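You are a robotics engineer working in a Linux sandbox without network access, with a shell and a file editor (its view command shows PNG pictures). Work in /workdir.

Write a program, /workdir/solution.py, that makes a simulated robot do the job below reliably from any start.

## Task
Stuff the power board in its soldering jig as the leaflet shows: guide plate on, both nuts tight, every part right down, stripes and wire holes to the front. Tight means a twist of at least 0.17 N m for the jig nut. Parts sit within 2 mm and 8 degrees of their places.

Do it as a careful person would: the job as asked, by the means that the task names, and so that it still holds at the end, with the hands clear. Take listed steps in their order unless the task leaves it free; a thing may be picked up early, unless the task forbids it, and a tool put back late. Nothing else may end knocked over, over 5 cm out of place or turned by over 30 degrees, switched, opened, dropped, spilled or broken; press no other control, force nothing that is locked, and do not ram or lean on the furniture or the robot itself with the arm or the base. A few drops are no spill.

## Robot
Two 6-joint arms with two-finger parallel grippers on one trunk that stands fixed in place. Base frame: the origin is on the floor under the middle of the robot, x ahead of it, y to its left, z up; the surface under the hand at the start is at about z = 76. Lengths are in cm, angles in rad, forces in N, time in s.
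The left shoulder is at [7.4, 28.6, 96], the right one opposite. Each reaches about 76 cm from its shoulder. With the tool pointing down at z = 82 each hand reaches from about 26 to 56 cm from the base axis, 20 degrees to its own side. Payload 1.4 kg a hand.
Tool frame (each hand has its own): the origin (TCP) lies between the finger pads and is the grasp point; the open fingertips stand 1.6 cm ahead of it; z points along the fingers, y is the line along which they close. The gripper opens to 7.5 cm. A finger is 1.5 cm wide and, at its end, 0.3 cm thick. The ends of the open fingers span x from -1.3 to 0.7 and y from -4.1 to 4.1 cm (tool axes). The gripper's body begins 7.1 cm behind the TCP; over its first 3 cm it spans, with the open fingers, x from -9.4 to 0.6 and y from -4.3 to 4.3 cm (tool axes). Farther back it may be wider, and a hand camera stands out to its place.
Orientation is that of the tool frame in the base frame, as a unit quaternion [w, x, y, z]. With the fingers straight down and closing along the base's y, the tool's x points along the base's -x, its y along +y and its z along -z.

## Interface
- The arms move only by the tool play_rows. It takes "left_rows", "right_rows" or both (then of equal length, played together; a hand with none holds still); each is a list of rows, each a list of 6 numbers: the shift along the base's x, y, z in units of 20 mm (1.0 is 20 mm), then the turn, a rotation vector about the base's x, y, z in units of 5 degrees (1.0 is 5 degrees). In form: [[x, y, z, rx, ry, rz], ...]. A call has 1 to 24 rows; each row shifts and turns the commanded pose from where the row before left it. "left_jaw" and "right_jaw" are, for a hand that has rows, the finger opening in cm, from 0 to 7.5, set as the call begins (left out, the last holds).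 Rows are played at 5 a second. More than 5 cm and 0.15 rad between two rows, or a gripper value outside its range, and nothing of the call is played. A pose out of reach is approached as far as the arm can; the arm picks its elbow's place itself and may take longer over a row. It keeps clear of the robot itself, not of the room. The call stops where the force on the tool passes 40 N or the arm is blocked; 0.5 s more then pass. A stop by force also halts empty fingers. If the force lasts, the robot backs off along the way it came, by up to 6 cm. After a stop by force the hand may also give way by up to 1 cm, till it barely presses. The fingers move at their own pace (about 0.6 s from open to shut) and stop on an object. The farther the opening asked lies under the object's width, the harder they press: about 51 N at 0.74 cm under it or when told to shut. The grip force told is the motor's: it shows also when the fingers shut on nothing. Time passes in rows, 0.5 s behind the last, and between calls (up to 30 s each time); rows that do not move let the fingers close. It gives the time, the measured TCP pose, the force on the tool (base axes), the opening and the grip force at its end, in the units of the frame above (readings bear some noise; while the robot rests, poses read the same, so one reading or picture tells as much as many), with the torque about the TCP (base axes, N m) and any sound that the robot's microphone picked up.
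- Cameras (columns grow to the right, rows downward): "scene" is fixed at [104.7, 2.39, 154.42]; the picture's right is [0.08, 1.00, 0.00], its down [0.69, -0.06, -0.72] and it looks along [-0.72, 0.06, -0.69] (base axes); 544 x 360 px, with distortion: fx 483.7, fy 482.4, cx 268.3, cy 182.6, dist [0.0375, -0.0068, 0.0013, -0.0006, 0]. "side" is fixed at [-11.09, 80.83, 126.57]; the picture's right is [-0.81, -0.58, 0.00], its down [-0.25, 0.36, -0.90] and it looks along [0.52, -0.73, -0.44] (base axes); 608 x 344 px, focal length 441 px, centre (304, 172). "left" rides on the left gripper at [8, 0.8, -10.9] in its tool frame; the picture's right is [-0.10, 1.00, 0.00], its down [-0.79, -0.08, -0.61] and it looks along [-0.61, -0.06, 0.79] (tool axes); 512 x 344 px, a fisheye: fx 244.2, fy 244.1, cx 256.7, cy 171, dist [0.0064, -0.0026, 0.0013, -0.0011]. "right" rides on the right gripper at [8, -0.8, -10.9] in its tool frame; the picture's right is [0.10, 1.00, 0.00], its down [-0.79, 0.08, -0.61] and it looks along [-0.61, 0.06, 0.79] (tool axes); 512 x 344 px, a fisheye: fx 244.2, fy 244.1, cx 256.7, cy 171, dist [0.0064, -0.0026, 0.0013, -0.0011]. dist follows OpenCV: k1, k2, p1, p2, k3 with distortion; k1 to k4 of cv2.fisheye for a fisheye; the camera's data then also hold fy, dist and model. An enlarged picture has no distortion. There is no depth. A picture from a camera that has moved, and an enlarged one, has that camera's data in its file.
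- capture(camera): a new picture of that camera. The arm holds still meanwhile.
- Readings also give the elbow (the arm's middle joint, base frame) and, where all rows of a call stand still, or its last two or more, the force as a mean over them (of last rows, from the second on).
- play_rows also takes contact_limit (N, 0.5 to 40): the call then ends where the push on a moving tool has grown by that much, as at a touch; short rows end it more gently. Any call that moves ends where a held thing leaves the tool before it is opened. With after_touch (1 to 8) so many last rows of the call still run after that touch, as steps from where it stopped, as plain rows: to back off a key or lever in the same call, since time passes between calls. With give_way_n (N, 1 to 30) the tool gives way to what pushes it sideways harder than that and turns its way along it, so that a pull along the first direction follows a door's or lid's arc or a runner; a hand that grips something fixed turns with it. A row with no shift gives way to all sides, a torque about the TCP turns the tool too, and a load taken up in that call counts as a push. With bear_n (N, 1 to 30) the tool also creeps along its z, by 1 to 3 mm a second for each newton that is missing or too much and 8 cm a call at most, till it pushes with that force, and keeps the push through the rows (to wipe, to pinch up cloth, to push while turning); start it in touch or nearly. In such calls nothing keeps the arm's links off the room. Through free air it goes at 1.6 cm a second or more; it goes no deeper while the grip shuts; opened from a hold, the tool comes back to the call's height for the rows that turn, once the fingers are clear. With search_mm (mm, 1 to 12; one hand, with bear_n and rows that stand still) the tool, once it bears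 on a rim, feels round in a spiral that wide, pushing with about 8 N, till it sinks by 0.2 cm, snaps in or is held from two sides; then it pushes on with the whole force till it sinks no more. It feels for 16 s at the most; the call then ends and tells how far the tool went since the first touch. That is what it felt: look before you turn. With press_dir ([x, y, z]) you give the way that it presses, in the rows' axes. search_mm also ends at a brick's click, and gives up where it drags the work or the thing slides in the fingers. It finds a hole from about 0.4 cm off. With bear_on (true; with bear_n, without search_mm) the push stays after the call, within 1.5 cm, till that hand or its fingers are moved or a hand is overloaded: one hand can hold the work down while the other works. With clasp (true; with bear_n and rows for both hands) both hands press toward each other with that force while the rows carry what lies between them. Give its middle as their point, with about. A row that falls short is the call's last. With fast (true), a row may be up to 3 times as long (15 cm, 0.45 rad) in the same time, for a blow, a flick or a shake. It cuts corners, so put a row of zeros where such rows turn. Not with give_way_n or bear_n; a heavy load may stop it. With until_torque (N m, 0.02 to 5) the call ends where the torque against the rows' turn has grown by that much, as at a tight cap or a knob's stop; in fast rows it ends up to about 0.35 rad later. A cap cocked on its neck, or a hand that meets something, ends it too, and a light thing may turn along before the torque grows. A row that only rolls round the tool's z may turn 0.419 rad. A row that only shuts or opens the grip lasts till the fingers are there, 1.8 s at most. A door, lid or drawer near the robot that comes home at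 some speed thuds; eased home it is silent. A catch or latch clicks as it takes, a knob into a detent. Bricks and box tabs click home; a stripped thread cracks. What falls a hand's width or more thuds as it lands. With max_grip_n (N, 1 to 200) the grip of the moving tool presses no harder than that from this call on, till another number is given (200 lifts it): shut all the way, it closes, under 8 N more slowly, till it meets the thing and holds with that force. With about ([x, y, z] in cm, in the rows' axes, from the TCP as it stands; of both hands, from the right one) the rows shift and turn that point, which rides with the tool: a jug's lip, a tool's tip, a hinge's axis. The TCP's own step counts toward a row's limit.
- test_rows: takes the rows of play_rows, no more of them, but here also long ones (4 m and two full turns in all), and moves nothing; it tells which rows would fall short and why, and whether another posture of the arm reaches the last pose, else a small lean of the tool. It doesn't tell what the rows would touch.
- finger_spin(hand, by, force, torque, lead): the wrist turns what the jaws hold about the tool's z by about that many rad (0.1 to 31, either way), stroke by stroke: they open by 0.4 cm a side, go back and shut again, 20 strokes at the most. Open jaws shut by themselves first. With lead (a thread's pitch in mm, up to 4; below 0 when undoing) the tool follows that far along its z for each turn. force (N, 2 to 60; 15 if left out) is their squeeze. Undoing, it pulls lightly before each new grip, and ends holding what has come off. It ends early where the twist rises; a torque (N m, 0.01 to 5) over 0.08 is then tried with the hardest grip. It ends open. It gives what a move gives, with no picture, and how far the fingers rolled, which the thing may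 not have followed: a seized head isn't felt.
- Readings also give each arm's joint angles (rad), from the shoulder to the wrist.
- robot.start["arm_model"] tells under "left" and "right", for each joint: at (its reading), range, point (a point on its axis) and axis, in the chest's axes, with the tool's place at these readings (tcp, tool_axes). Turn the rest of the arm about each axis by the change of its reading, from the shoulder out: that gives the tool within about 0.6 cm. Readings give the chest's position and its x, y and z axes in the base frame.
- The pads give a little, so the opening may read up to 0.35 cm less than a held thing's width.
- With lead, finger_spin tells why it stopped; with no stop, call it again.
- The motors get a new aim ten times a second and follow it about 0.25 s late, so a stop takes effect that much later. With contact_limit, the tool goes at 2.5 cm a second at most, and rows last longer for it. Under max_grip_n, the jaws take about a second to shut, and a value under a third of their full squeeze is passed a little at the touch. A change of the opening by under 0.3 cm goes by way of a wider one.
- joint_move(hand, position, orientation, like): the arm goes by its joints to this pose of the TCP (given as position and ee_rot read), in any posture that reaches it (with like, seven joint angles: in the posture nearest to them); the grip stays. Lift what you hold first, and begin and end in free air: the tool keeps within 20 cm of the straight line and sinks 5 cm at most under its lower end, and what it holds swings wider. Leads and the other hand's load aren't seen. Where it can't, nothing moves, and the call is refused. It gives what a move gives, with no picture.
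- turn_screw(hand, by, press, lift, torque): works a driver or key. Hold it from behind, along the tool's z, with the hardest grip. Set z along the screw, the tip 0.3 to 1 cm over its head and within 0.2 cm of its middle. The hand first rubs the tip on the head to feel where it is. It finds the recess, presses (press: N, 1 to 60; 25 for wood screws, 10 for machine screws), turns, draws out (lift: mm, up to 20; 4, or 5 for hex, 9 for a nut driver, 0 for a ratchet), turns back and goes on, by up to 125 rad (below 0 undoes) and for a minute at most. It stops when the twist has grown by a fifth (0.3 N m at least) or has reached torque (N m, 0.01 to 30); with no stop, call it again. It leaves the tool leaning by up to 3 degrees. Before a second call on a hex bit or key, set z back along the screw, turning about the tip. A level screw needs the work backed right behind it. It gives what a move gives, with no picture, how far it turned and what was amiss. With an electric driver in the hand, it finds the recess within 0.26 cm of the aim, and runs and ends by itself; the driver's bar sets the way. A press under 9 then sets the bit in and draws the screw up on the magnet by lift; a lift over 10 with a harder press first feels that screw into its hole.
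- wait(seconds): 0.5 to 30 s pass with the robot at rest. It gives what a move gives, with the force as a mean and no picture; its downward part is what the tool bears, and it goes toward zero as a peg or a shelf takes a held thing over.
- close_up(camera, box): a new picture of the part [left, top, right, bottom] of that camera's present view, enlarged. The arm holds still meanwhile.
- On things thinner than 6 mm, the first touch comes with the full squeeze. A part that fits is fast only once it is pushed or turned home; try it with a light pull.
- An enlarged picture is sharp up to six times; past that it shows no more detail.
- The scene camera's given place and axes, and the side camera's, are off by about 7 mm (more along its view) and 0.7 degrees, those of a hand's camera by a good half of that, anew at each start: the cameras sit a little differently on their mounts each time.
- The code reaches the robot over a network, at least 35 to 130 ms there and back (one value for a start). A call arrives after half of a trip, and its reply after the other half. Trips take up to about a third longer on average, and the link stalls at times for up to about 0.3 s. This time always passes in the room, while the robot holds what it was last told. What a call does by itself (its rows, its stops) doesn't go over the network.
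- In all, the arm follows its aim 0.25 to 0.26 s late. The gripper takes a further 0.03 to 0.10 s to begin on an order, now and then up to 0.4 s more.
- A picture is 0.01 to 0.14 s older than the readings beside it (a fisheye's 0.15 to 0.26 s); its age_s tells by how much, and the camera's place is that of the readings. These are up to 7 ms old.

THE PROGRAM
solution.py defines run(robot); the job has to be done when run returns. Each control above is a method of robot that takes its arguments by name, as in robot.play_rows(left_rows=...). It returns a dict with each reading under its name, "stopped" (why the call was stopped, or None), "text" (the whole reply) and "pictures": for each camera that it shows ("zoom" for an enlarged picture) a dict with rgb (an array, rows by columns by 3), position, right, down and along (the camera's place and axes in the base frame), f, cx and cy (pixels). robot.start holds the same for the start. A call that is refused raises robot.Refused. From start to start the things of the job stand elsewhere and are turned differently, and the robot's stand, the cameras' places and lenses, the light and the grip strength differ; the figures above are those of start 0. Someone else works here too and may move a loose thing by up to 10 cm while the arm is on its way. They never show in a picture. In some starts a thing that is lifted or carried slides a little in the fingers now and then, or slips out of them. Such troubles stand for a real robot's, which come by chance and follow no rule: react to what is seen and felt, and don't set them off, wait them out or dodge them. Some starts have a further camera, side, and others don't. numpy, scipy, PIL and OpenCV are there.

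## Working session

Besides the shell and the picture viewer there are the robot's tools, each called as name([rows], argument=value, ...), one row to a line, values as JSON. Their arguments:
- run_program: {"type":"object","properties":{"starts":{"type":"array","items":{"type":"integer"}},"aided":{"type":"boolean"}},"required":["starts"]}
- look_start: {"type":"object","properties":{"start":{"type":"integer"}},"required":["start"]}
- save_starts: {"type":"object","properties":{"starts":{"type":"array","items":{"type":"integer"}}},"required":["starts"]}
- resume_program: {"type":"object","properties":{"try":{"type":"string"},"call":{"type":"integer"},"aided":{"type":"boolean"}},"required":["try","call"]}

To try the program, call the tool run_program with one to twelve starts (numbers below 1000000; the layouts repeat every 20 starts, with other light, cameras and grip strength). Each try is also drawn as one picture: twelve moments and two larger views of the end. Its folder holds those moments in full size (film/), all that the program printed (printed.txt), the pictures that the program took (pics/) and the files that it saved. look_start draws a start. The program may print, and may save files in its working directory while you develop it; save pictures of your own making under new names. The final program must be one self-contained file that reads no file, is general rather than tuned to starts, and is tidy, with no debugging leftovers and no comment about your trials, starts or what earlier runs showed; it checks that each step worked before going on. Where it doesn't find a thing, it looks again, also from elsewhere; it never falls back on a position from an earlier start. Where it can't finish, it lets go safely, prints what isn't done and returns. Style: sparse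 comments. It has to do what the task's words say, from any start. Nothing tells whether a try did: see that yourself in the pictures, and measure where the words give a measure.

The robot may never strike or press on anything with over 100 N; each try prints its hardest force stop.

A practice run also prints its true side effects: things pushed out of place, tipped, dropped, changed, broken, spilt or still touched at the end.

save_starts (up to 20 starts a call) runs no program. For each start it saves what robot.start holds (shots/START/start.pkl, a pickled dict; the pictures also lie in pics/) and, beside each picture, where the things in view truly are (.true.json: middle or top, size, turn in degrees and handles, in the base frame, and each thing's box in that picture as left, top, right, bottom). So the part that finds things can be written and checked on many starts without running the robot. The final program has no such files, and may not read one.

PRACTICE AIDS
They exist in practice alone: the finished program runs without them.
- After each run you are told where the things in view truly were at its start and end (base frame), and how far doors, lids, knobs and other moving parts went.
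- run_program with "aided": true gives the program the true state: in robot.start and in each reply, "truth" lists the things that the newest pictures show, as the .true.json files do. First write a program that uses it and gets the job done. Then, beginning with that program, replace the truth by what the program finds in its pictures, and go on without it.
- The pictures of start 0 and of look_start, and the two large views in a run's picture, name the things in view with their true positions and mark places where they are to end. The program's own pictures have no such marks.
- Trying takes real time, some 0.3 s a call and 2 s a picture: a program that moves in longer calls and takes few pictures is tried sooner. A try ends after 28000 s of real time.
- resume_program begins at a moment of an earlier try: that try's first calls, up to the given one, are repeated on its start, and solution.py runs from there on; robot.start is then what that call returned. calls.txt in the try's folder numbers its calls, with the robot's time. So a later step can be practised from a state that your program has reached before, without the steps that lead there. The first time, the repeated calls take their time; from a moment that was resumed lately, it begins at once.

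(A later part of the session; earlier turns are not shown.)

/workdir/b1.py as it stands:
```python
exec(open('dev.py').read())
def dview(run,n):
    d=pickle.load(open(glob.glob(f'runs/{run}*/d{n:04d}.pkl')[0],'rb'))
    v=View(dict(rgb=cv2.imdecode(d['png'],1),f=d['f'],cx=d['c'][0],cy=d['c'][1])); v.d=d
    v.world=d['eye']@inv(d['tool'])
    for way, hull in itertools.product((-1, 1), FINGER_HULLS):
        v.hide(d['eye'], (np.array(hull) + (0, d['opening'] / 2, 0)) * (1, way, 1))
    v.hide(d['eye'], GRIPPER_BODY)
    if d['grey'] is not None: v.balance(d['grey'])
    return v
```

```bash
cd /workdir; sed -n 330,600p src/d_job.py; cat harness.py x4.py
```

```text
            self.line_up(arm, tipped(home, corner, 0.22, 0.5, 0.65), 0.6, (0.1, 0.1, 0.25, 0.5, 0.8, 0.4))
            arm.dip(1.3)
            arm.bear([(tipped(home, corner, 0.1, -0.05, 0.65), (0, 0, -2), 2), (tipped(home, corner, 0, 0, 0.5), (-3, -3, -2), 4),
                      (home, (-3, -3, -4), 5), (home, (0, 0, -5), 3)])
            self.glance(arm)
            if within(arm.held_off(home), (0.25, 0.25, 0.15, 0.6, 0.45, 0.8)):
                return self.let_go(arm, 2.0, 5)
            self.lift(arm, 1.5)
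        raise Trouble("the board won't go down into the jig")

    def fit_plate(self):
        arm, plate, home = self.left, self.plate, raised(self.jig.place, 0.33)
        self.pick_large(arm, plate)
        for _ in range(4):
            self.line_up(arm, raised(home, 2.0), 1.0, (0.06, 0.06, 0.25, 0.4, 0.8, 0.25))
            arm.dip(1.9)
            if arm.held_off(home)[2] > 1.2:
                arm.bear(shake(raised(home, 1.4), 1.5, 1.5))
            for _ in range(3):
                if 0.2 < arm.held_off(home)[2] < 1.5:
                    arm.bear([(raised(home, max(0, arm.held_off(home)[2] - 1.2)), (0, 0, 0), 3)] + shake(home, 2, 3))
            self.glance(arm)
            if within(arm.held_off(home), (0.25, 0.25, 0.3, 1.0, 0.8, 1.0)):
                break
            arm.go(raised(arm.tool, 3 - arm.held_off(home)[2]), step=0.6)
        else:
            raise Trouble("the guide plate won't go down over the studs")
        self.let_go(arm, 2.0, 5)
        plate.place = home
        self.sight_large(arm, plate)
        plate.blocks.append((*SINK, 2.6 + BOARD_TOP))
        self.datum = plate

    # The nuts

    def turning_room(self, axis):
        """The arm, lean and range of yaws that make the longest stroke about a stud."""
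        best = (0,)
        for arm, lean in itertools.product(self.arms, (10, 18, 25)):
            def fits(yaw):
                return all(arm.reaches(turned(axis, z, yaw) @ NUT.pinch(lean), 0.94) for z in (1.2, 3.0))

            ends = [list(itertools.takewhile(fits, range(0, end, step))) for end, step in ((96, 5), (-130, -5))]
            if ends[0] and ends[0][-1] - ends[1][-1] - 2 * lean > best[0]:
                best = (ends[0][-1] - ends[1][-1] - 2 * lean, arm, lean, ends[0][-1], ends[1][-1])
        if best[0] <= 0:
            raise Trouble("a stud is out of reach")
        return best[1:]

    def start_nut(self, axis, arm, lean, first, last):
        """Sets a nut on a stud and turns it till a light pull doesn't lift it."""
        self.take_stock(NUT)
        self.pick_small(arm, min(self.pieces(NUT), key=lambda piece: (self.doubts(piece), apart(piece.place, axis))), lean)
        start = min(first - 10, last + 120)
        for _ in range(6):
            self.line_up(arm, turned(axis, 2.6, start), 0.6, (0.05, 0.05, 0.25, 1.0, 1.0, 4.0))
            arm.dip(1.4)
            arm.bear(shake(turned(axis, 2.1, start), 1.5, 3))
            arm.bear([(turned(axis, 2.1, yaw), (0, 0, -3), 1) for yaw in np.linspace(start, last, 12)])
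            arm.bear([(turned(axis, 2.1, last), (0, 0, 4), 4)])
            if within(arm.held_off(turned(axis, 2.0, last))[:3], (0.45, 0.45, 0.35)):
                arm.bear([(turned(axis, 2.1, last), (0, 0, 0), 3)])
                arm.load = None
                return
            arm.go(turned(axis, 3.3, last) @ inv(arm.local), step=0.6)
        raise Trouble("the nut won't start on its stud")

    def regrip(self, axis, height, arm, lean, first):
        """Opens the hand and swings it back round a nut. Gives the nut's height, or None if it isn't seen."""
        grasp = NUT.pinch(lean)
        arm.grip(NUT.length + 3.2, rows=2)
        now = yaw_of(inv(axis) @ arm.tool @ inv(grasp))
        swing = [(turned(axis, height + 0.9, yaw), (0, 0, 0), 1) for yaw in np.linspace(now, first, int(abs(first - now) / 22) + 2)]
        arm.bear(swing + [(turned(axis, height, first), (0, 0, 0), 2)], local=inv(grasp), free=True, fast=True)
        view = arm.look(Arm.MIDDLE)
        self.anchor(arm, view)
        seen = NUT.fit(view, view.world @ raised(axis, height), (0.03, 0.03, 0.3, 0.002, 0.002, 0.002))
        seen = None if seen is None else gap(axis, inv(view.world) @ seen)[2]
        arm.settle(turned(axis, (seen or height) - 0.05, first) @ grasp, np.array([0.2, 0.2, 0.15, 2, 2, 4]), PAD, tries=3)
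        return seen

    def twist(self, arm, axis, angle, step, pause=0, **options):
        """Turns the hand clockwise about a stud, and gives how far it went."""
        before, local = arm.tool, inv(arm.tool) @ axis
        yaws = np.r_[[0] * pause, np.linspace(0, -angle, int(angle / step) + 2)]
        arm.bear([(turned(axis, 0, yaw), (0, 0, 0), 1) for yaw in yaws], local=local, **options)
        return (90 - yaw_of(arm.tool @ inv(before))) % 360 - 90

    def firm_stroke(self, arm, axis, angle):
        """Turns a nut with a firm grip, and tells whether it has stood a twist that makes it tight."""
        arm.grip(NUT.length - 0.65)
        for _ in range(8):
            if angle < 8 or arm.squeeze < 10:
                break
            angle -= self.twist(arm, axis, min(angle, 85), 5, 3, until_torque=0.25)
            if arm.reply["stopped"] and arm.squeeze > 10:
                angle -= self.twist(arm, axis, 3.5, 1.5, rest=2)
            if arm.torque > TIGHT and arm.squeeze > 10:
                return True
        return False

    def tighten(self, stud, axis, arm, lean, first, last):
        """Runs a nut down with a light grip and tightens it with a firm one."""
        height, unseen, tight = 2.0, 0, False
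        if apart(arm.tool, axis) > 2 or arm.tool[2, 3] > axis[2, 3] + 4:
            self.travel(arm, turned(axis, 4.0, first) @ NUT.pinch(lean), jaw=NUT.length + 2)
        for _ in range(45):
            seen = self.regrip(axis, height, arm, lean, first)
            height, unseen = seen or height, unseen + 1 if seen is None else 0
            if unseen == 4:
                self.nutted.discard(stud)
                break
            if height - (first - last) / 3600 > TIGHT_NUT_TOP + 0.06 and seen:
                arm.grip(NUT.length - 0.3, rows=2)
                self.twist(arm, axis, first - last, 16, fast=True)
            elif self.firm_stroke(arm, axis, first - last) and height < TIGHT_NUT_TOP + 0.15:
                tight = True
                break
        self.let_go(arm, 2.0, 3)
        if not tight:
            raise Trouble("a nut won't go tight")

    def fit_nut(self, stud):
        for arm in self.arms:
            if not arm.calibrated:
                self.calibrate(arm)
        axis = self.plate.place @ pose((*stud, 0))
        room = self.turning_room(axis)
        if stud not in self.nutted:
            self.wanted[NUT.name] = len(STUDS) - len(self.nutted)
            self.start_nut(axis, *room)
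            self.nutted.add(stud)
            self.wanted[NUT.name] -= 1
        self.tighten(stud, axis, *room)

    # The parts

    def home(self, kind, window):
        return self.plate.place @ pose((*window, BOARD_TOP + kind.height))

    def least_lean(self, arm, kind, *places):
        for lean in LEANS:
            grasps, stretch = [T @ kind.pinch(lean) for T in places], 0.962 if lean < 39 else 0.978
            if all(arm.reaches(T, stretch) and arm.reaches(raised(T, self.clear + kind.hang - T[2, 3])) for T in grasps):
                return lean
        return np.inf

    def best_way(self, kind, home):
        """The lean, the arm and the piece that take a loose part to its place with the least stretching."""
        ways = [(self.least_lean(arm, kind, piece.place, home), arm, piece) for arm in self.arms for piece in self.pieces(kind)]
        way = min(ways, key=lambda way: way[0] + 0.25 * self.least_lean(way[1], kind, home) + 20 * self.doubts(way[2]))
        if np.isinf(way[0]):
            self.missed += self.pieces(kind)
            self.loose = [piece for piece in self.loose if piece.name != kind.name]
            raise Trouble("no arm reaches both a %s and its window" % kind.name)
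        return way

    def lower_in(self, arm, aim, other_corner):
        """Lowers the tipped part into its window, draws its lowest corner into the window's corner and rights it.
        Tells whether it felt the part go right down."""
        part = arm.load
        half = np.array([part.length, part.width]) * (0.354 if part.round_ else 0.5)
        rise = min(0.3, 0.36 * half.min())
        # The front corner leads, unless tipping forward would take the camera down to the plate's level.
        front = tipped(aim, np.r_[-arm.way * half[0], -half[1], -part.height], 0, 1.5, rise) @ inv(arm.local) @ inv(arm.eye)
        low = front[2, 3] < self.plate.place[2, 3] + 1.8
        toward = np.array([-arm.way, 1 if low != other_corner else -1])
        corner = np.r_[toward * half, -part.height]

        def step(T, rows, *push):
            return T, np.multiply(push or 0, (*toward, -1)), rows

        def at(inward, height):
            return tipped(aim, corner, inward, height, rise)

        def level():
            return arm.held_off(aim, corner)[2]

        self.line_up(arm, at(0, 1.1), 0.45, (0.12, 0.12, 0.25, 1.5, 1.5, 0.6), corner)
        for _ in range(3):
            if level() > 1.25:
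                arm.dip(level() - 1.08, free=True)
        arm.creep([step(at(0.22, min(0.8, level() - 0.1)), 2), step(at(0.22, 0.55 - rise), 2)], corner)
        for down in (1, 2):
            if level() > 0.85 - rise:
                arm.creep([step(at(0.22, 0.55 - rise), 3, 0, 0, down)], corner)
        if level() > 0.85:
            return False
        z = min(level(), 0.85 - rise) - 0.1
        arm.creep([step(at((-0.1, 0.22), z), 3, 2.5, 0, 0.7), step(at(-0.1, z - 0.05), 3, 0.8, 2.5, 0.7),
                   step(at((-0.2, -0.1), z - 0.07), 2, 2.5, 1.2, 0.7)], corner)
        arm.bear([step(at(0, z), 1, 2, 2, 1.5), step(raised(aim, 0.35), 5, 1.5, 1.5, 2)], corner)
        arm.creep([step(raised(aim, -0.1), 3, 1, 1, 4), step(raised(aim, -0.2), 2, 0, 0, 5)], corner)
        # Fingers that reach deep come to rest on the plate. The part then sinks the rest of its way when let go.
        limit = np.clip(arm.fingertip_depth() - part.height - BOARD_TOP + 0.05, 0.25, 0.48)
        if abs(level() - limit) < 0.12:
            self.glance(arm)
        return within(arm.held_off(aim, corner)[:3], (0.45, 0.5, 0.6)) and level() < limit

    def insert(self, arm, home):
        """Tells whether it felt the held part go right down into its window."""
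        for attempt, (shift, turn, other_corner) in enumerate(ATTEMPTS):
            try:
                if attempt:
                    self.lift(arm, 1.5)
                if self.lower_in(arm, home @ pose((0, shift, 0.1), rz(turn * arm.load.round_)), other_corner):
                    return True
            except Slip:
                if norm(apply(arm.tool, PAD) - home[:3, 3]) > 1.5:
                    raise
                break
            except Trouble:
                if attempt == len(ATTEMPTS) - 1:
                    raise
        return False

    def seen_down(self, arm, kind, home):
        """Whether a part is seen right down in its place and facing the front."""
        for attempt in range(2):
            if attempt:
                self.lift(arm, 2.5)
            view = arm.look(Arm.MIDDLE)
            self.anchor(arm, view)
            self.hide_nearer(view, home)
            spread = (0.1, 0.1, 0.15, 0.002, 0.002, kind.yaw_spread)
            fits = [(kind.fit(view, view.world @ raised(home, z), spread, 1.0), view.points) for z in (0, 0.35, 0.7)]
            seen = max(fits, key=lambda fit: fit[1])[0]
            if seen is not None and within(offset(home, inv(view.world) @ seen), (0.25, 0.35, 0.27, 9, 9, 7)):
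                return True
        return False

    def fit_part(self, kind, window):
        self.take_stock(kind)
        lean, arm, piece = self.best_way(kind, self.home(kind, window))
        self.pick_small(arm, piece, lean)
        felt = 0
        for attempt in range(4):
            if attempt:
                piece.place = raised(self.home(kind, window), 0.3)
                self.travel(arm, raised(piece.place, 1.6) @ piece.pinch(lean), jaw=kind.length + 1.2)
                self.close_on(arm, piece, piece.pinch(lean))
            felt += self.insert(arm, self.home(kind, window))
            self.let_go(arm, 0.8, 2.5)
            if self.seen_down(arm, kind, self.home(kind, window)) or felt == 3:
                self.plate.blocks.append((*window, kind.length, kind.width, BOARD_TOP + kind.height))
                self.wanted[kind.name] -= 1
                return
        raise Defeat("a %s won't go right down in its window" % kind.name)

    def steps(self):
        return ([("finding the jig", self.survey), ("board", self.seat_board), ("guide plate", self.fit_plate)]
                + [("nut", self.fit_nut, stud) for stud in STUDS]
                + [(kind.name, self.fit_part, kind, window) for kind in PARTS for window in WINDOWS[kind.name]])


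def run(robot):
    job = Job(robot)
    steps = job.steps()
    failures = (Trouble, Defeat, robot.Refused, np.linalg.LinAlgError)
    try:
        while steps:
            job.persist(*steps[0][1:])
            steps.pop(0)
    except failures as failure:
        print("Stopped:", failure)
    try:
        job.withdraw()
    except failures as failure:
        print("The hands may not be clear:", failure)
    print("Not done: " + ", ".join(step[0] for step in steps) if steps else "The board is stuffed.")


import pickle, time, traceback, sys
np.set_printoptions(linewidth=200, suppress=True, precision=2)
class Dev:
    calls = 0; views = []; moves = []; clock = 0; n = 0; t0 = time.time(); infos = {}
def say(*a): print('[%d %.0fs]' % (Dev.calls, Dev.clock), *a, file=open('log.txt', 'a'))
def tell(*a): say(*a); print('[%d %.0fs]' % (Dev.calls, Dev.clock), *a)
def note(arm, word, home, corner):
    say(word, apply(inv(home) @ arm.tool @ arm.local, corner) - corner, arm.held_off(home), 'F', np.array(arm.reply[arm.side + '_ft_force']))
class Spy:
    def __init__(s, r): s._r = r; s.start = r.start; s.Refused = r.Refused
    def __getattr__(s, k):
        f = getattr(s._r, k)
        def g(**kw):
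            r = f(**kw); Dev.calls += 1; Dev.clock = r.get('clock', Dev.clock)
            if 'truth' in r: Dev.truth = r['truth']
            if r.get('stopped') or k not in ('play_rows', 'close_up', 'capture') or 'bear_n' in kw or 'sound' in r['text'] or 'heard' in r['text']:
                say('CALL', k, {a: b for a, b in kw.items() if 'rows' not in a}, [l for l in r['text'].split('\n') if not l.startswith(('left_', 'right_', 'chest', 'clock', 'left j', 'right j'))])
            return r
        return g
def flush():
    for v in Dev.views:
        im = v.rgb.copy()
        im[v.hidden > 0] = im[v.hidden > 0] * 0.8
        for T, e, share in v.marks:
            for u in v.project(T, e[:, :3]):
                if np.abs(u).max() < 3000: cv2.circle(im, (int(u[0] * 16), int(u[1] * 16)), 10, (255, 0, 255) if share > 0.6 else (255, 0, 0), -1, cv2.LINE_AA, 4)
        cv2.putText(im, '%d %s' % (v.call, ' '.join('%.2f' % m[2] for m in v.marks)), (4, 14), 0, 0.45, (255, 255, 0), 1)
        cv2.imwrite('o%04d.jpg' % v.call, im[:, :, ::-1])
        ok, png = cv2.imencode('.png', v.rgb)
        pickle.dump(dict(png=png, f=v.f, c=v.centre, world=v.world, marks=[(m[0], m[2]) for m in v.marks], **v.info), open('d%04d.pkl' % v.call, 'wb'))
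    Dev.views = []
_look, _fit, _play = Arm.look, View.fit, Arm.play
def look(s, *a, **k):
    flush()
    v = _look(s, *a, **k); v.call = Dev.calls; v.marks = []
    job = Dev.job
    v.info = dict(side=s.side, eye=s.eye, tool=s.tool, opening=s.opening, grey=s.grey, q=s.q, load=s.load and s.load.name, local=s.local,
                  plate=job.plate.place, jig=job.jig.place, blocks=list(job.plate.blocks))
    Dev.views.append(v); return v
def fit(s, T, model, spread, reaches=(6, 3, 1.5), *a, **k):
    T, share = _fit(s, T, model, spread, reaches, *a, **k)
    if reaches[-1] < 3 and reaches != (4, 2.5, 1.5, 1.5) and hasattr(s, 'marks'): s.marks.append((T, model(inv(T)[:3, 3]) if callable(model) else model, share))
    return T, share
def play(s, commands, *a, **k):
    q, c, b = s.q, s.command, s.band
    r = _play(s, commands, *a, **k)
    Dev.moves.append((Dev.calls, s.side, q, c, np.array(commands), s.q, b, k.get('free', True), s.tool, s.reply.get(s.side + '_ft_force') + s.reply[s.side + '_wrist_torque'] + s.reply[s.side + '_position'] + s.reply[s.side + '_joint angles'], sys._getframe(1).f_code.co_name))
    return r
Arm.look, View.fit, Arm.play = look, fit, play
def show(T): return np.r_[T[:3, 3], np.degrees(rotvec(T[:3, :3]))]
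def trace(cls, name, fmt):
    f = getattr(cls, name)
    def g(s, *a, **k):
        n = Dev.calls; r = f(s, *a, **k); say(name, fmt(s, a, k, r, Dev.calls - n)); return r
    setattr(cls, name, g)
trace(Arm, 'settle', lambda s, a, k, r, n: (bool(s.near(*a[:3], k.get('arc', False))), n, s.miss(a[0], a[2], k.get('arc', False))[0]))
trace(Arm, 'go', lambda s, a, k, r, n: (s.side, a[-1][:3, 3], 'miss', s.miss(a[-1], (0, 0, 0))[0]))
trace(Arm, 'grip', lambda s, a, k, r, n: (a, s.opening, s.squeeze))
trace(Arm, 'held_off', lambda s, a, k, r, n: r)
trace(Arm, 'dip', lambda s, a, k, r, n: a)
trace(Arm, 'creep', lambda s, a, k, r, n: (s.held_off(a[0][-1][0], a[1]), 'F', np.array(s.reply[s.side + '_ft_force'])))
trace(Arm, 'bear', lambda s, a, k, r, n: (len(a[0]), 'F', np.array(s.reply[s.side + '_ft_force']), 'Tz', s.torque, s.reply['stopped']))
trace(Job, 'sight_small', lambda s, a, k, r, n: (a[1].name, [offset(s.plate.place, T) for T in r]))
trace(Job, 'sight_large', lambda s, a, k, r, n: (a[1].name, offset(s.jig.place, a[1].place)))
trace(Job, 'take_stock', lambda s, a, k, r, n: n and [(p.name[:5], gap(s.plate.place, p.place)[:3]) for p in s.loose])
trace(Job, 'turning_room', lambda s, a, k, r, n: (r[0].side, r[1:]))
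trace(Job, 'best_way', lambda s, a, k, r, n: (r[0], r[1].side, r[2].place[:3, 3]))
trace(Job, 'regrip', lambda s, a, k, r, n: r)
trace(Job, 'twist', lambda s, a, k, r, n: (a[2], r, a[0].torque, a[0].squeeze))
trace(Job, 'firm_stroke', lambda s, a, k, r, n: r)
trace(Job, 'lower_in', lambda s, a, k, r, n: (r, n, a[2]))
trace(Job, 'seen_down', lambda s, a, k, r, n: (r, n))
trace(Job, 'anchor', lambda s, a, k, r, n: r)
_observe, _check, _bfit = Arm.observe, Job.check_load, Block.fit
def observe(s, view, *a, **k):
    T = s.tool; r = _observe(s, view, *a, **k); say('observe', s.side, -s.miss(T, (0, 0, 0))[0], view.points); return r
def check(s, arm, view, aloft):
    L = arm.local; _check(s, arm, view, aloft); say('load', arm.load.name, aloft, 'NOT SEEN' if L is arm.local else offset(L, arm.local), '%.2f' % view.marks[-1][2], view.points)
def bfit(s, view, T, spread, sunk=0.0):
    r = _bfit(s, view, T, spread, sunk)
    if sunk: say('sunkfit', s.name, r is not None and offset(T, r), '%.2f' % view.share, view.points)
    return r
Arm.observe, Job.check_load, Block.fit = observe, check, bfit
def noisy(s, *a):
    Exception.__init__(s, *a); say('TROUBLE', *a)
Trouble.__init__ = noisy
def run(robot):
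    robot = Spy(robot)
    Dev.job = job = Job(robot)
    Dev.robot = robot
    try:
        script(job)
    except Exception:
        traceback.print_exc(file=sys.stdout)
    flush()
    pickle.dump(Dev.moves, open('moves.pkl', 'wb'))
    tell('END wall %.0f' % (time.time() - Dev.t0))
def script(job):
    out = []
    for i, step in enumerate(job.steps()):
        t, n = Dev.clock, Dev.calls
        say('STEP', step[0], step[2:][-1:])
        try:
            job.persist(*step[1:])
        except (Trouble, Defeat, Dev.robot.Refused, np.linalg.LinAlgError) as e:
            tell('FAILED', step[0], e)
            if i < 3: break
        out.append('%s %d' % (step[0][:5], Dev.calls - n))
    print(', '.join(out))
    job.withdraw()
```

```bash
cd /workdir; cat cl.py crop2.py e1.py; python cl.py 028_start26 940 1060 'sight_small|TROUBLE|STEP|take_stock|best_way' | cut -c1-260
```

```text
import sys,re,glob
f=glob.glob('runs/'+sys.argv[1]+'/log.txt') or glob.glob('runs/'+sys.argv[1]+'/printed.txt')
a,b=int(sys.argv[2]),int(sys.argv[3]); pat=sys.argv[4] if len(sys.argv)>4 else ''
n=0
for l in open(f[0]):
    m=re.match(r'\[(\d+) ',l)
    if m: n=int(m[1])
    if a<=n<=b and re.search(pat,l): print(re.sub(r' +',' ',re.sub(r"array|[(),']",'',l)).replace('[ ','[').rstrip()[:220])
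import sys,cv2,pickle,numpy as np
# raw and marked crops round the fingertips
ims=[]
for a in sys.argv[1:]:
    p=a.split(':'); run,n=p[0],int(p[1])
    d=pickle.load(open(f'runs/{run}/d{n:04d}.pkl','rb')); raw=cv2.imdecode(d['png'],1)[:,:,::-1]; o=cv2.imread(f'runs/{run}/o{n:04d}.jpg')
    if len(p)>2: x,y,w=map(int,p[2].split(','))
    else:
        Y=d['eye'][:3,:3]@np.array([0,0,1.6])+d['eye'][:3,3]; x,y=(Y[:2]/Y[2]*d['f']+d['c']).astype(int); w=int(d['f']*0.42)
    col=[]
    for im in (raw,o):
        im=cv2.copyMakeBorder(np.ascontiguousarray(im),w,w,w,w,0); col.append(cv2.resize(im[y+w//2:y+w//2+w,x+w//2:x+w//2+w],(380,380),interpolation=cv2.INTER_CUBIC))
    c=np.vstack(col); cv2.putText(c,run[-2:]+':%d'%n,(4,16),0,0.55,(0,255,255),1); ims.append(c)
cv2.imwrite('v/a.png',np.hstack(ims))
exec(open('b1.py').read().split('\n\n')[0] if False else ''.join(open('b1.py').readlines()[:10]))
def show(T): return np.r_[T[:3, 3], np.degrees(rotvec(T[:3, :3]))]
def rview(run,n):
    d=pickle.load(open(f'runs/{run}/d{n:04d}.pkl','rb'))
    v=View(dict(rgb=cv2.imdecode(d['png'],1),f=d['f'],cx=d['c'][0],cy=d['c'][1])); v.d=d; v.world=d['world']
    for way, hull in itertools.product((-1, 1), FINGER_HULLS): v.hide(d['eye'], (np.array(hull) + (0, d['opening'] / 2, 0)) * (1, way, 1))
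    v.hide(d['eye'], GRIPPER_BODY)
    v.balance(d['grey']); v.name=run[4:]+':%d'%n
    return v
[955 1688s] STEP film capacitor -4.2 0.6
[955 1688s] take_stock 0
[955 1688s] best_way 51 left [47.94 -14.64 80.14]
[957 1692s] sight_small film capacitor []
[959 1694s] sight_small film capacitor []
[959 1694s] TROUBLE a film capacitor isnt where it was
[968 1712s] take_stock [ring [25.38 6.21 1.01] ring [18.05 0.89 0.58] trans [18.42 6.16 0.98] ring [25.08 -0.83 1.72] ring [24.6 0.72 0.71] film [25.05 0.62 0.05] large [31.71 6. 1.44] large [37.71 6.04 1.33]]
[968 1712s] best_way 51 left [47.93 -14.72 80.1 ]
[971 1723s] sight_small film capacitor []
[973 1724s] sight_small film capacitor []
[973 1724s] TROUBLE a film capacitor isnt where it was
[982 1743s] take_stock [ring [25.38 6.21 1.01] ring [18.05 0.89 0.58] trans [18.42 6.16 0.98] ring [25.08 -0.83 1.72] ring [24.6 0.72 0.71] large [31.71 6. 1.44] large [37.71 6.04 1.33] film [25.03 0.66 0.03]]
[982 1743s] best_way 51 left [47.96 -14.69 80.08]
[986 1754s] sight_small film capacitor []
[988 1755s] sight_small film capacitor []
[988 1755s] TROUBLE a film capacitor isnt where it was
[997 1774s] take_stock [ring [25.38 6.21 1.01] ring [18.05 0.89 0.58] trans [18.42 6.16 0.98] ring [25.08 -0.83 1.72] ring [24.6 0.72 0.71] large [31.71 6. 1.44] large [37.71 6.04 1.33] film [25.03 0.62 0.05]]
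[997 1774s] best_way 51 left [47.92 -14.7 80.1 ]
[1000 1784s] sight_small film capacitor []
[1002 1786s] sight_small film capacitor []
[1002 1786s] TROUBLE a film capacitor isnt where it was
[1011 1803s] take_stock [ring [25.38 6.21 1.01] ring [18.05 0.89 0.58] trans [18.42 6.16 0.98] ring [25.08 -0.83 1.72] ring [24.6 0.72 0.71] large [31.71 6. 1.44] large [37.71 6.04 1.33] film [25.06 0.62 0.05]]
[1011 1803s] best_way 51 left [47.92 -14.72 80.1 ]
[1015 1815s] sight_small film capacitor []
[1017 1816s] sight_small film capacitor []
[1017 1816s] TROUBLE a film capacitor isnt where it was
[1026 1834s] take_stock [ring [25.38 6.21 1.01] ring [18.05 0.89 0.58] trans [18.42 6.16 0.98] ring [25.08 -0.83 1.72] ring [24.6 0.72 0.71] large [31.71 6. 1.44] large [37.71 6.04 1.33] film [25.06 0.6 0.05]]
[1026 1834s] best_way 51 left [47.9 -14.72 80.1 ]
[1029 1845s] sight_small film capacitor []
[1031 1846s] sight_small film capacitor []
[1031 1846s] TROUBLE a film capacitor isnt where it was
[1031 1846s] STEP ring choke -2.0 4.8
[1031 1846s] take_stock 0
[1031 1846s] best_way 30 left [48.12 -7.71 80.63]
[1033 1853s] sight_small ring choke []
[1035 1855s] sight_small ring choke []
[1035 1855s] TROUBLE a ring choke isnt where it was
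[1035 1855s] take_stock 0
[1035 1855s] best_way 48 right [53.52 -14.99 81.06]
[1038 1867s] sight_small ring choke []
[1040 1869s] sight_small ring choke []
[1040 1869s] TROUBLE a ring choke isnt where it was
[1040 1869s] take_stock 0
[1040 1869s] best_way 48 right [46.47 -14.76 81.77]
[1042 1874s] sight_small ring choke []
[1044 1876s] sight_small ring choke []
[1044 1876s] TROUBLE a ring choke isnt where it was
[1052 1890s] take_stock [trans [18.42 6.16 0.98] ring [24.6 0.72 0.71] large [31.71 6. 1.44] large [37.71 6.04 1.33] film [25.04 0.61 0.09] ring [25.38 6.13 0.95]]
[1052 1890s] best_way 45 left [48.02 -14.26 80.76]
[1055 1901s] sight_small ring choke []
[1057 1903s] sight_small ring choke []
[1057 1903s] TROUBLE a ring choke isnt where it was
```

```bash
cd /workdir; python crop2.py 028_start26:957 028_start26:959 028_start26:1033 028_start26:1038 028_start26:1040; cp v/a.png v/b.png; python - <<'E'
import cv2,numpy as np
ims=[cv2.imread(f'runs/028_start26/o{n:04d}.jpg') for n in (957,1038)]
print([i.shape for i in ims])
cv2.imwrite('v/c.png',np.hstack(ims))
E
```

```text
[(512, 512, 3), (512, 512, 3)]
```

View /workdir/v/c.png

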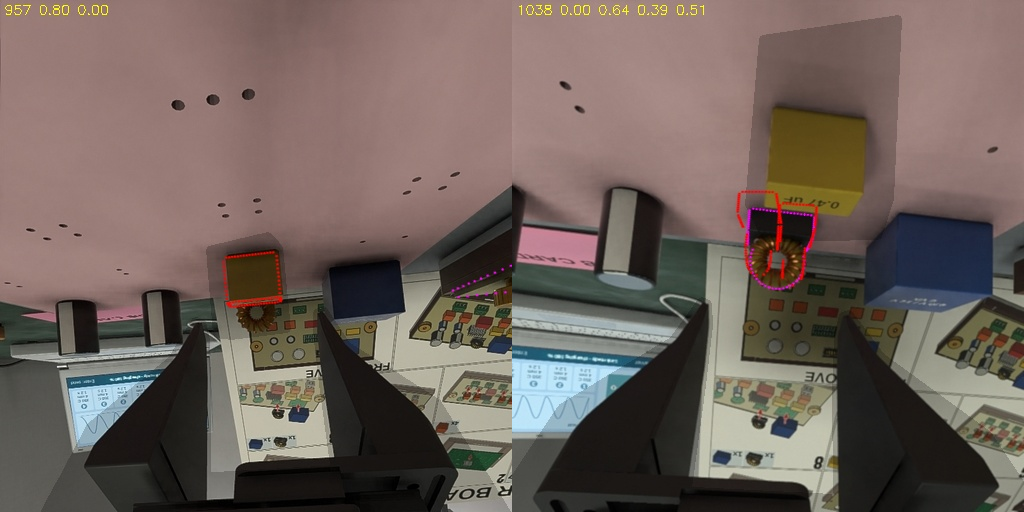

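```bash
cd /workdir; head -12 b1.py; for s in 22 23 24 25 26 27 28 29 30 31 32 33; do echo == $s; python cl.py 028_start$s 0 5000 'TROUBLE|FAILED' | cut -c1-100 | awk '{$1=$1};1' | tr '\n' ';' | cut -c1-900; echo; done; python cl.py 028_start24 0 5000 'sight_small nut|TROUBLE|take_stock.*nut' | head -20
```

```text
exec(open('dev.py').read())
def dview(run,n):
    d=pickle.load(open(glob.glob(f'runs/{run}*/d{n:04d}.pkl')[0],'rb'))
    v=View(dict(rgb=cv2.imdecode(d['png'],1),f=d['f'],cx=d['c'][0],cy=d['c'][1])); v.d=d
    v.world=d['eye']@inv(d['tool'])
    for way, hull in itertools.product((-1, 1), FINGER_HULLS):
        v.hide(d['eye'], (np.array(hull) + (0, d['opening'] / 2, 0)) * (1, way, 1))
    v.hide(d['eye'], GRIPPER_BODY)
    if d['grey'] is not None: v.balance(d['grey'])
    return v
== 22

== 23

== 24
[253 402s] TROUBLE a nut isnt where it was;

== 25

== 26
[318 545s] TROUBLE a nut wont go tight;[363 654s] TROUBLE cant find a nut;[409 758s] TROUBLE cant find a nut;[455 866s] TROUBLE cant find a nut;[501 978s] TROUBLE cant find a nut;[547 1091s] TROUBLE cant find a nut;[547 1091s] FAILED nut cant find a nut;[959 1694s] TROUBLE a film capacitor isnt where it was;[973 1724s] TROUBLE a film capacitor isnt where it was;[988 1755s] TROUBLE a film capacitor isnt where it was;[1002 1786s] TROUBLE a film capacitor isnt where it was;[1017 1816s] TROUBLE a film capacitor isnt where it was;[1031 1846s] TROUBLE a film capacitor isnt where it was;[1031 1846s] FAILED film capacitor a film capacitor isnt where it was;[1035 1855s] TROUBLE a ring choke isnt where it was;[1040 1869s] TROUBLE a ring choke isnt where it was;[1044 1876s] TROUBLE a ring choke isnt where it was;[1057 1903s] TROUBLE a ring choke isnt where it was;

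== 27
[183 313s] TROUBLE a nut wont go tight;[329 591s] TROUBLE the nut wont start on its stud;[513 924s] TROUBLE the nut wont start on its stud;[691 1241s] TROUBLE the nut wont start on its stud;[819 1469s] TROUBLE the nut wont start on its stud;[839 1514s] TROUBLE a nut isnt where it was;[839 1514s] FAILED nut a nut isnt where it was;[852 1543s] TROUBLE a nut isnt where it was;[860 1558s] TROUBLE a pose is out of the left arms reach;[910 1665s] TROUBLE a nut isnt where it was;[960 1777s] TROUBLE a nut isnt where it was;[1010 1884s] TROUBLE a nut isnt where it was;[1060 1997s] TROUBLE a nut isnt where it was;[1060 1997s] FAILED nut a nut isnt where it was;[1362 2451s] TROUBLE a film capacitor isnt where it was;[1417 2531s] TROUBLE a ring choke isnt where it was;[1421 2538s] TROUBLE a ring choke isnt where it was;

== 28

== 29

== 30

== 31

== 32

== 33
[94 167s] TROUBLE the nut slipped in the fingers;[269 462s] TROUBLE the nut slipped in the fingers;

[98 158s] take_stock [nut [-3.95 -10.64 -1.36] nut [4.08 -10.6 -1.54]]
[253 402s] TROUBLE a nut isnt where it was
[255 406s] take_stock [nut [-1.03 -9.73 -1.54]]
```

```bash
cd /workdir; python cl.py 028_start24 90 275 'sight_small|TROUBLE|take_stock|grip 0|STEP|load' ; echo; python cl.py 028_start27 180 1062 'sight_small|TROUBLE|take_stock|grip 0|STEP' | cut -c1-200
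```

```text
[98 158s] take_stock [nut [-3.95 -10.64 -1.36] nut [4.08 -10.6 -1.54]]
[101 168s] sight_small nut [[4.05 -10.55 -1.5 0. 0. -0. ]]
[103 170s] sight_small nut [[4.04 -10.58 -1.47 0. 0. -0. ]]
[108 175s] load nut True [0. -0.04 -0.01 0.62 0.01 -0. ] 0.88 63
[110 180s] load nut True [0. 0.06 -0.05 0.2 0.12 -0. ] 0.42 30
[113 182s] load nut False [-0. 0.04 -0.02 0.04 0.09 -0. ] 0.80 55
[115 184s] load nut False [-0. 0.02 -0.01 0.03 0.05 -0. ] 0.84 58
[248 391s] STEP nut -11.4 0.0
[248 391s] take_stock 0
[251 400s] sight_small nut []
[253 402s] sight_small nut []
[253 402s] TROUBLE a nut isnt where it was
[255 406s] take_stock [nut [-1.03 -9.73 -1.54]]
[257 410s] sight_small nut [[-1.04 -9.73 -1.49 0. 0. 0. ]]
[259 411s] sight_small nut [[-1.04 -9.78 -1.45 0. 0. 0. ]]
[264 417s] load nut True [0.01 0.18 0.1 0.65 0.07 -0. ] 0.88 65
[266 420s] load nut True [0. 0.01 -0.02 0.24 0.04 -0. ] 0.85 58
[268 422s] load nut False [0. 0.03 -0.04 0.08 0.03 -0. ] 0.91 62
[271 424s] load nut False [0. 0.01 -0.01 0.12 0.04 -0. ] 0.88 60

[183 313s] TROUBLE a nut wont go tight
[229 415s] take_stock [nut [-3.83 -10.64 -1.73] relay [18.51 -4.22 0.15] relay [31.65 -4.16 0. ] film [18.46 0.63 0.04] two-w [18.58 -8.92 0.24] three [24.87 -8.97 0.45] relay [24.96 -4.18 -0.03] rela
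[231 421s] sight_small nut [[-3.96 -10.6 -1.49 0. 0. -0. ]]
[233 423s] sight_small nut [[-3.97 -10.62 -1.47 0. 0. -0. ]]
[329 591s] TROUBLE the nut wont start on its stud
[381 714s] take_stock [relay [18.51 -4.22 0.15] relay [31.65 -4.16 0. ] film [18.46 0.63 0.04] two-w [18.58 -8.92 0.24] three [24.87 -8.97 0.45] relay [24.96 -4.18 -0.03] film [24.94 0.56 0.15] ring [
[383 720s] sight_small nut [[-3.65 -11.17 -1.48 0. 0. -0. ]]
[385 722s] sight_small nut [[-3.66 -11.17 -1.48 0. 0. -0. ]]
[513 924s] TROUBLE the nut wont start on its stud
[557 1030s] take_stock [relay [18.51 -4.22 0.15] relay [31.65 -4.16 0. ] film [18.46 0.63 0.04] two-w [18.58 -8.92 0.24] three [24.87 -8.97 0.45] relay [24.96 -4.18 -0.03] film [24.94 0.56 0.15] ring 
[559 1036s] sight_small nut [[-2.89 -12.02 -1.49 0. 0. -0. ]]
[561 1038s] sight_small nut [[-2.9 -12.03 -1.53 0. 0. -0. ]]
[691 1241s] TROUBLE the nut wont start on its stud
[706 1273s] take_stock [relay [18.51 -4.22 0.15] relay [31.65 -4.16 0. ] film [18.46 0.63 0.04] two-w [18.58 -8.92 0.24] three [24.87 -8.97 0.45] relay [24.96 -4.18 -0.03] film [24.94 0.56 0.15] ring 
[709 1284s] sight_small nut [[-2.54 -12.5 -1.49 0. 0. -0. ]]
[711 1286s] sight_small nut [[-2.56 -12.49 -1.49 0. 0. -0. ]]
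[819 1469s] TROUBLE the nut wont start on its stud
[834 1501s] take_stock [relay [18.51 -4.22 0.15] relay [31.65 -4.16 0. ] film [18.46 0.63 0.04] two-w [18.58 -8.92 0.24] three [24.87 -8.97 0.45] relay [24.96 -4.18 -0.03] film [24.94 0.56 0.15] ring 
[837 1512s] sight_small nut []
[839 1514s] sight_small nut []
[839 1514s] TROUBLE a nut isnt where it was
[839 1514s] STEP nut -11.4 0.0
[848 1537s] take_stock [relay [18.51 -4.22 0.15] relay [31.65 -4.16 0. ] film [18.46 0.63 0.04] two-w [18.58 -8.92 0.24] three [24.87 -8.97 0.45] relay [24.96 -4.18 -0.03] film [24.94 0.56 0.15] ring 
[850 1541s] sight_small nut []
[852 1543s] sight_small nut []
[852 1543s] TROUBLE a nut isnt where it was
[860 1558s] take_stock [relay [18.51 -4.22 0.15] relay [31.65 -4.16 0. ] film [18.46 0.63 0.04] two-w [18.58 -8.92 0.24] three [24.87 -8.97 0.45] relay [24.96 -4.18 -0.03] film [24.94 0.56 0.15] ring 
[860 1558s] TROUBLE a pose is out of the left arms reach
[905 1656s] take_stock [relay [18.51 -4.22 0.15] film [18.46 0.63 0.04] two-w [18.58 -8.92 0.24] three [24.87 -8.97 0.45] relay [24.96 -4.18 -0.03] film [24.94 0.56 0.15] ring [25.36 6.12 1.08] small 
[908 1663s] sight_small nut []
[910 1665s] sight_small nut []
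[910 1665s] TROUBLE a nut isnt where it was
[955 1767s] take_stock [relay [18.51 -4.22 0.15] film [18.46 0.63 0.04] relay [24.96 -4.18 -0.03] film [24.94 0.56 0.15] ring [25.36 6.12 1.08] trans [18.29 6.14 1. ] ring [24.53 0.82 0.85] large [37.
[958 1775s] sight_small nut []
[960 1777s] sight_small nut []
[960 1777s] TROUBLE a nut isnt where it was
[1005 1874s] take_stock [relay [18.51 -4.22 0.15] film [18.46 0.63 0.04] relay [24.96 -4.18 -0.03] film [24.94 0.56 0.15] ring [25.36 6.12 1.08] trans [18.29 6.14 1. ] ring [24.53 0.82 0.85] large [37
[1008 1882s] sight_small nut []
[1010 1884s] sight_small nut []
[1010 1884s] TROUBLE a nut isnt where it was
[1055 1986s] take_stock [relay [18.51 -4.22 0.15] film [18.46 0.63 0.04] relay [24.96 -4.18 -0.03] film [24.94 0.56 0.15] ring [25.36 6.12 1.08] trans [18.29 6.14 1. ] large [37.64 6.12 1.48] three [3
[1058 1995s] sight_small nut []
[1060 1997s] sight_small nut []
[1060 1997s] TROUBLE a nut isnt where it was
[1060 1997s] STEP two-way terminal -7.2 -5.1
[1060 1997s] take_stock 0
[1062 2002s] sight_small two-way terminal [[18.43 -8.71 -0.17 0. 0. -0.8 ]]
```

```bash
cd /workdir; ls runs/028_start26/d03[01]*.pkl runs/028_start27/d01[78]*.pkl | tr '\n' ' '; python crop2.py 028_start27:837 028_start27:908 028_start27:231 028_start24:257
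```

```text
runs/028_start26/d0300.pkl runs/028_start26/d0312.pkl runs/028_start27/d0172.pkl runs/028_start27/d0178.pkl runs/028_start27/d0186.pkl runs/028_start27/d0188.pkl 
```

View /workdir/v/a.png

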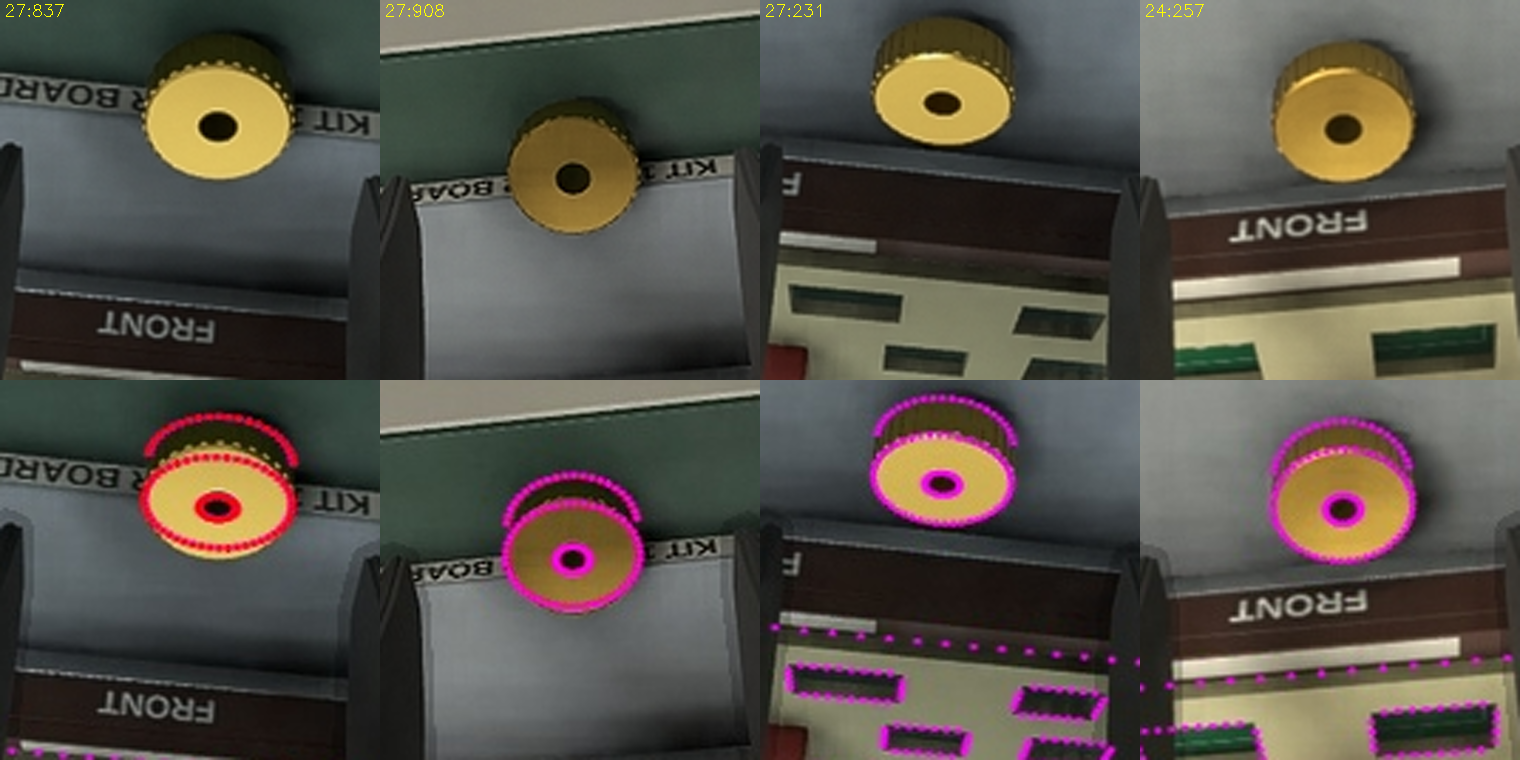

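```bash
cd /workdir; python cl.py 028_start26 255 320 'regrip' | tr '\n' ';'; echo; python cl.py 028_start27 100 185 'regrip' | tr '\n' ';'; python crop2.py 028_start26:300 028_start26:312 028_start27:172 028_start27:178
```

```text
[283 462s] regrip None;[293 487s] regrip None;[303 510s] regrip None;[315 541s] regrip None;
[145 232s] regrip 1.9708616993105892;[153 244s] regrip 1.9389786933224684;[159 253s] regrip None;[166 271s] regrip None;[172 287s] regrip None;[180 309s] regrip None;
```

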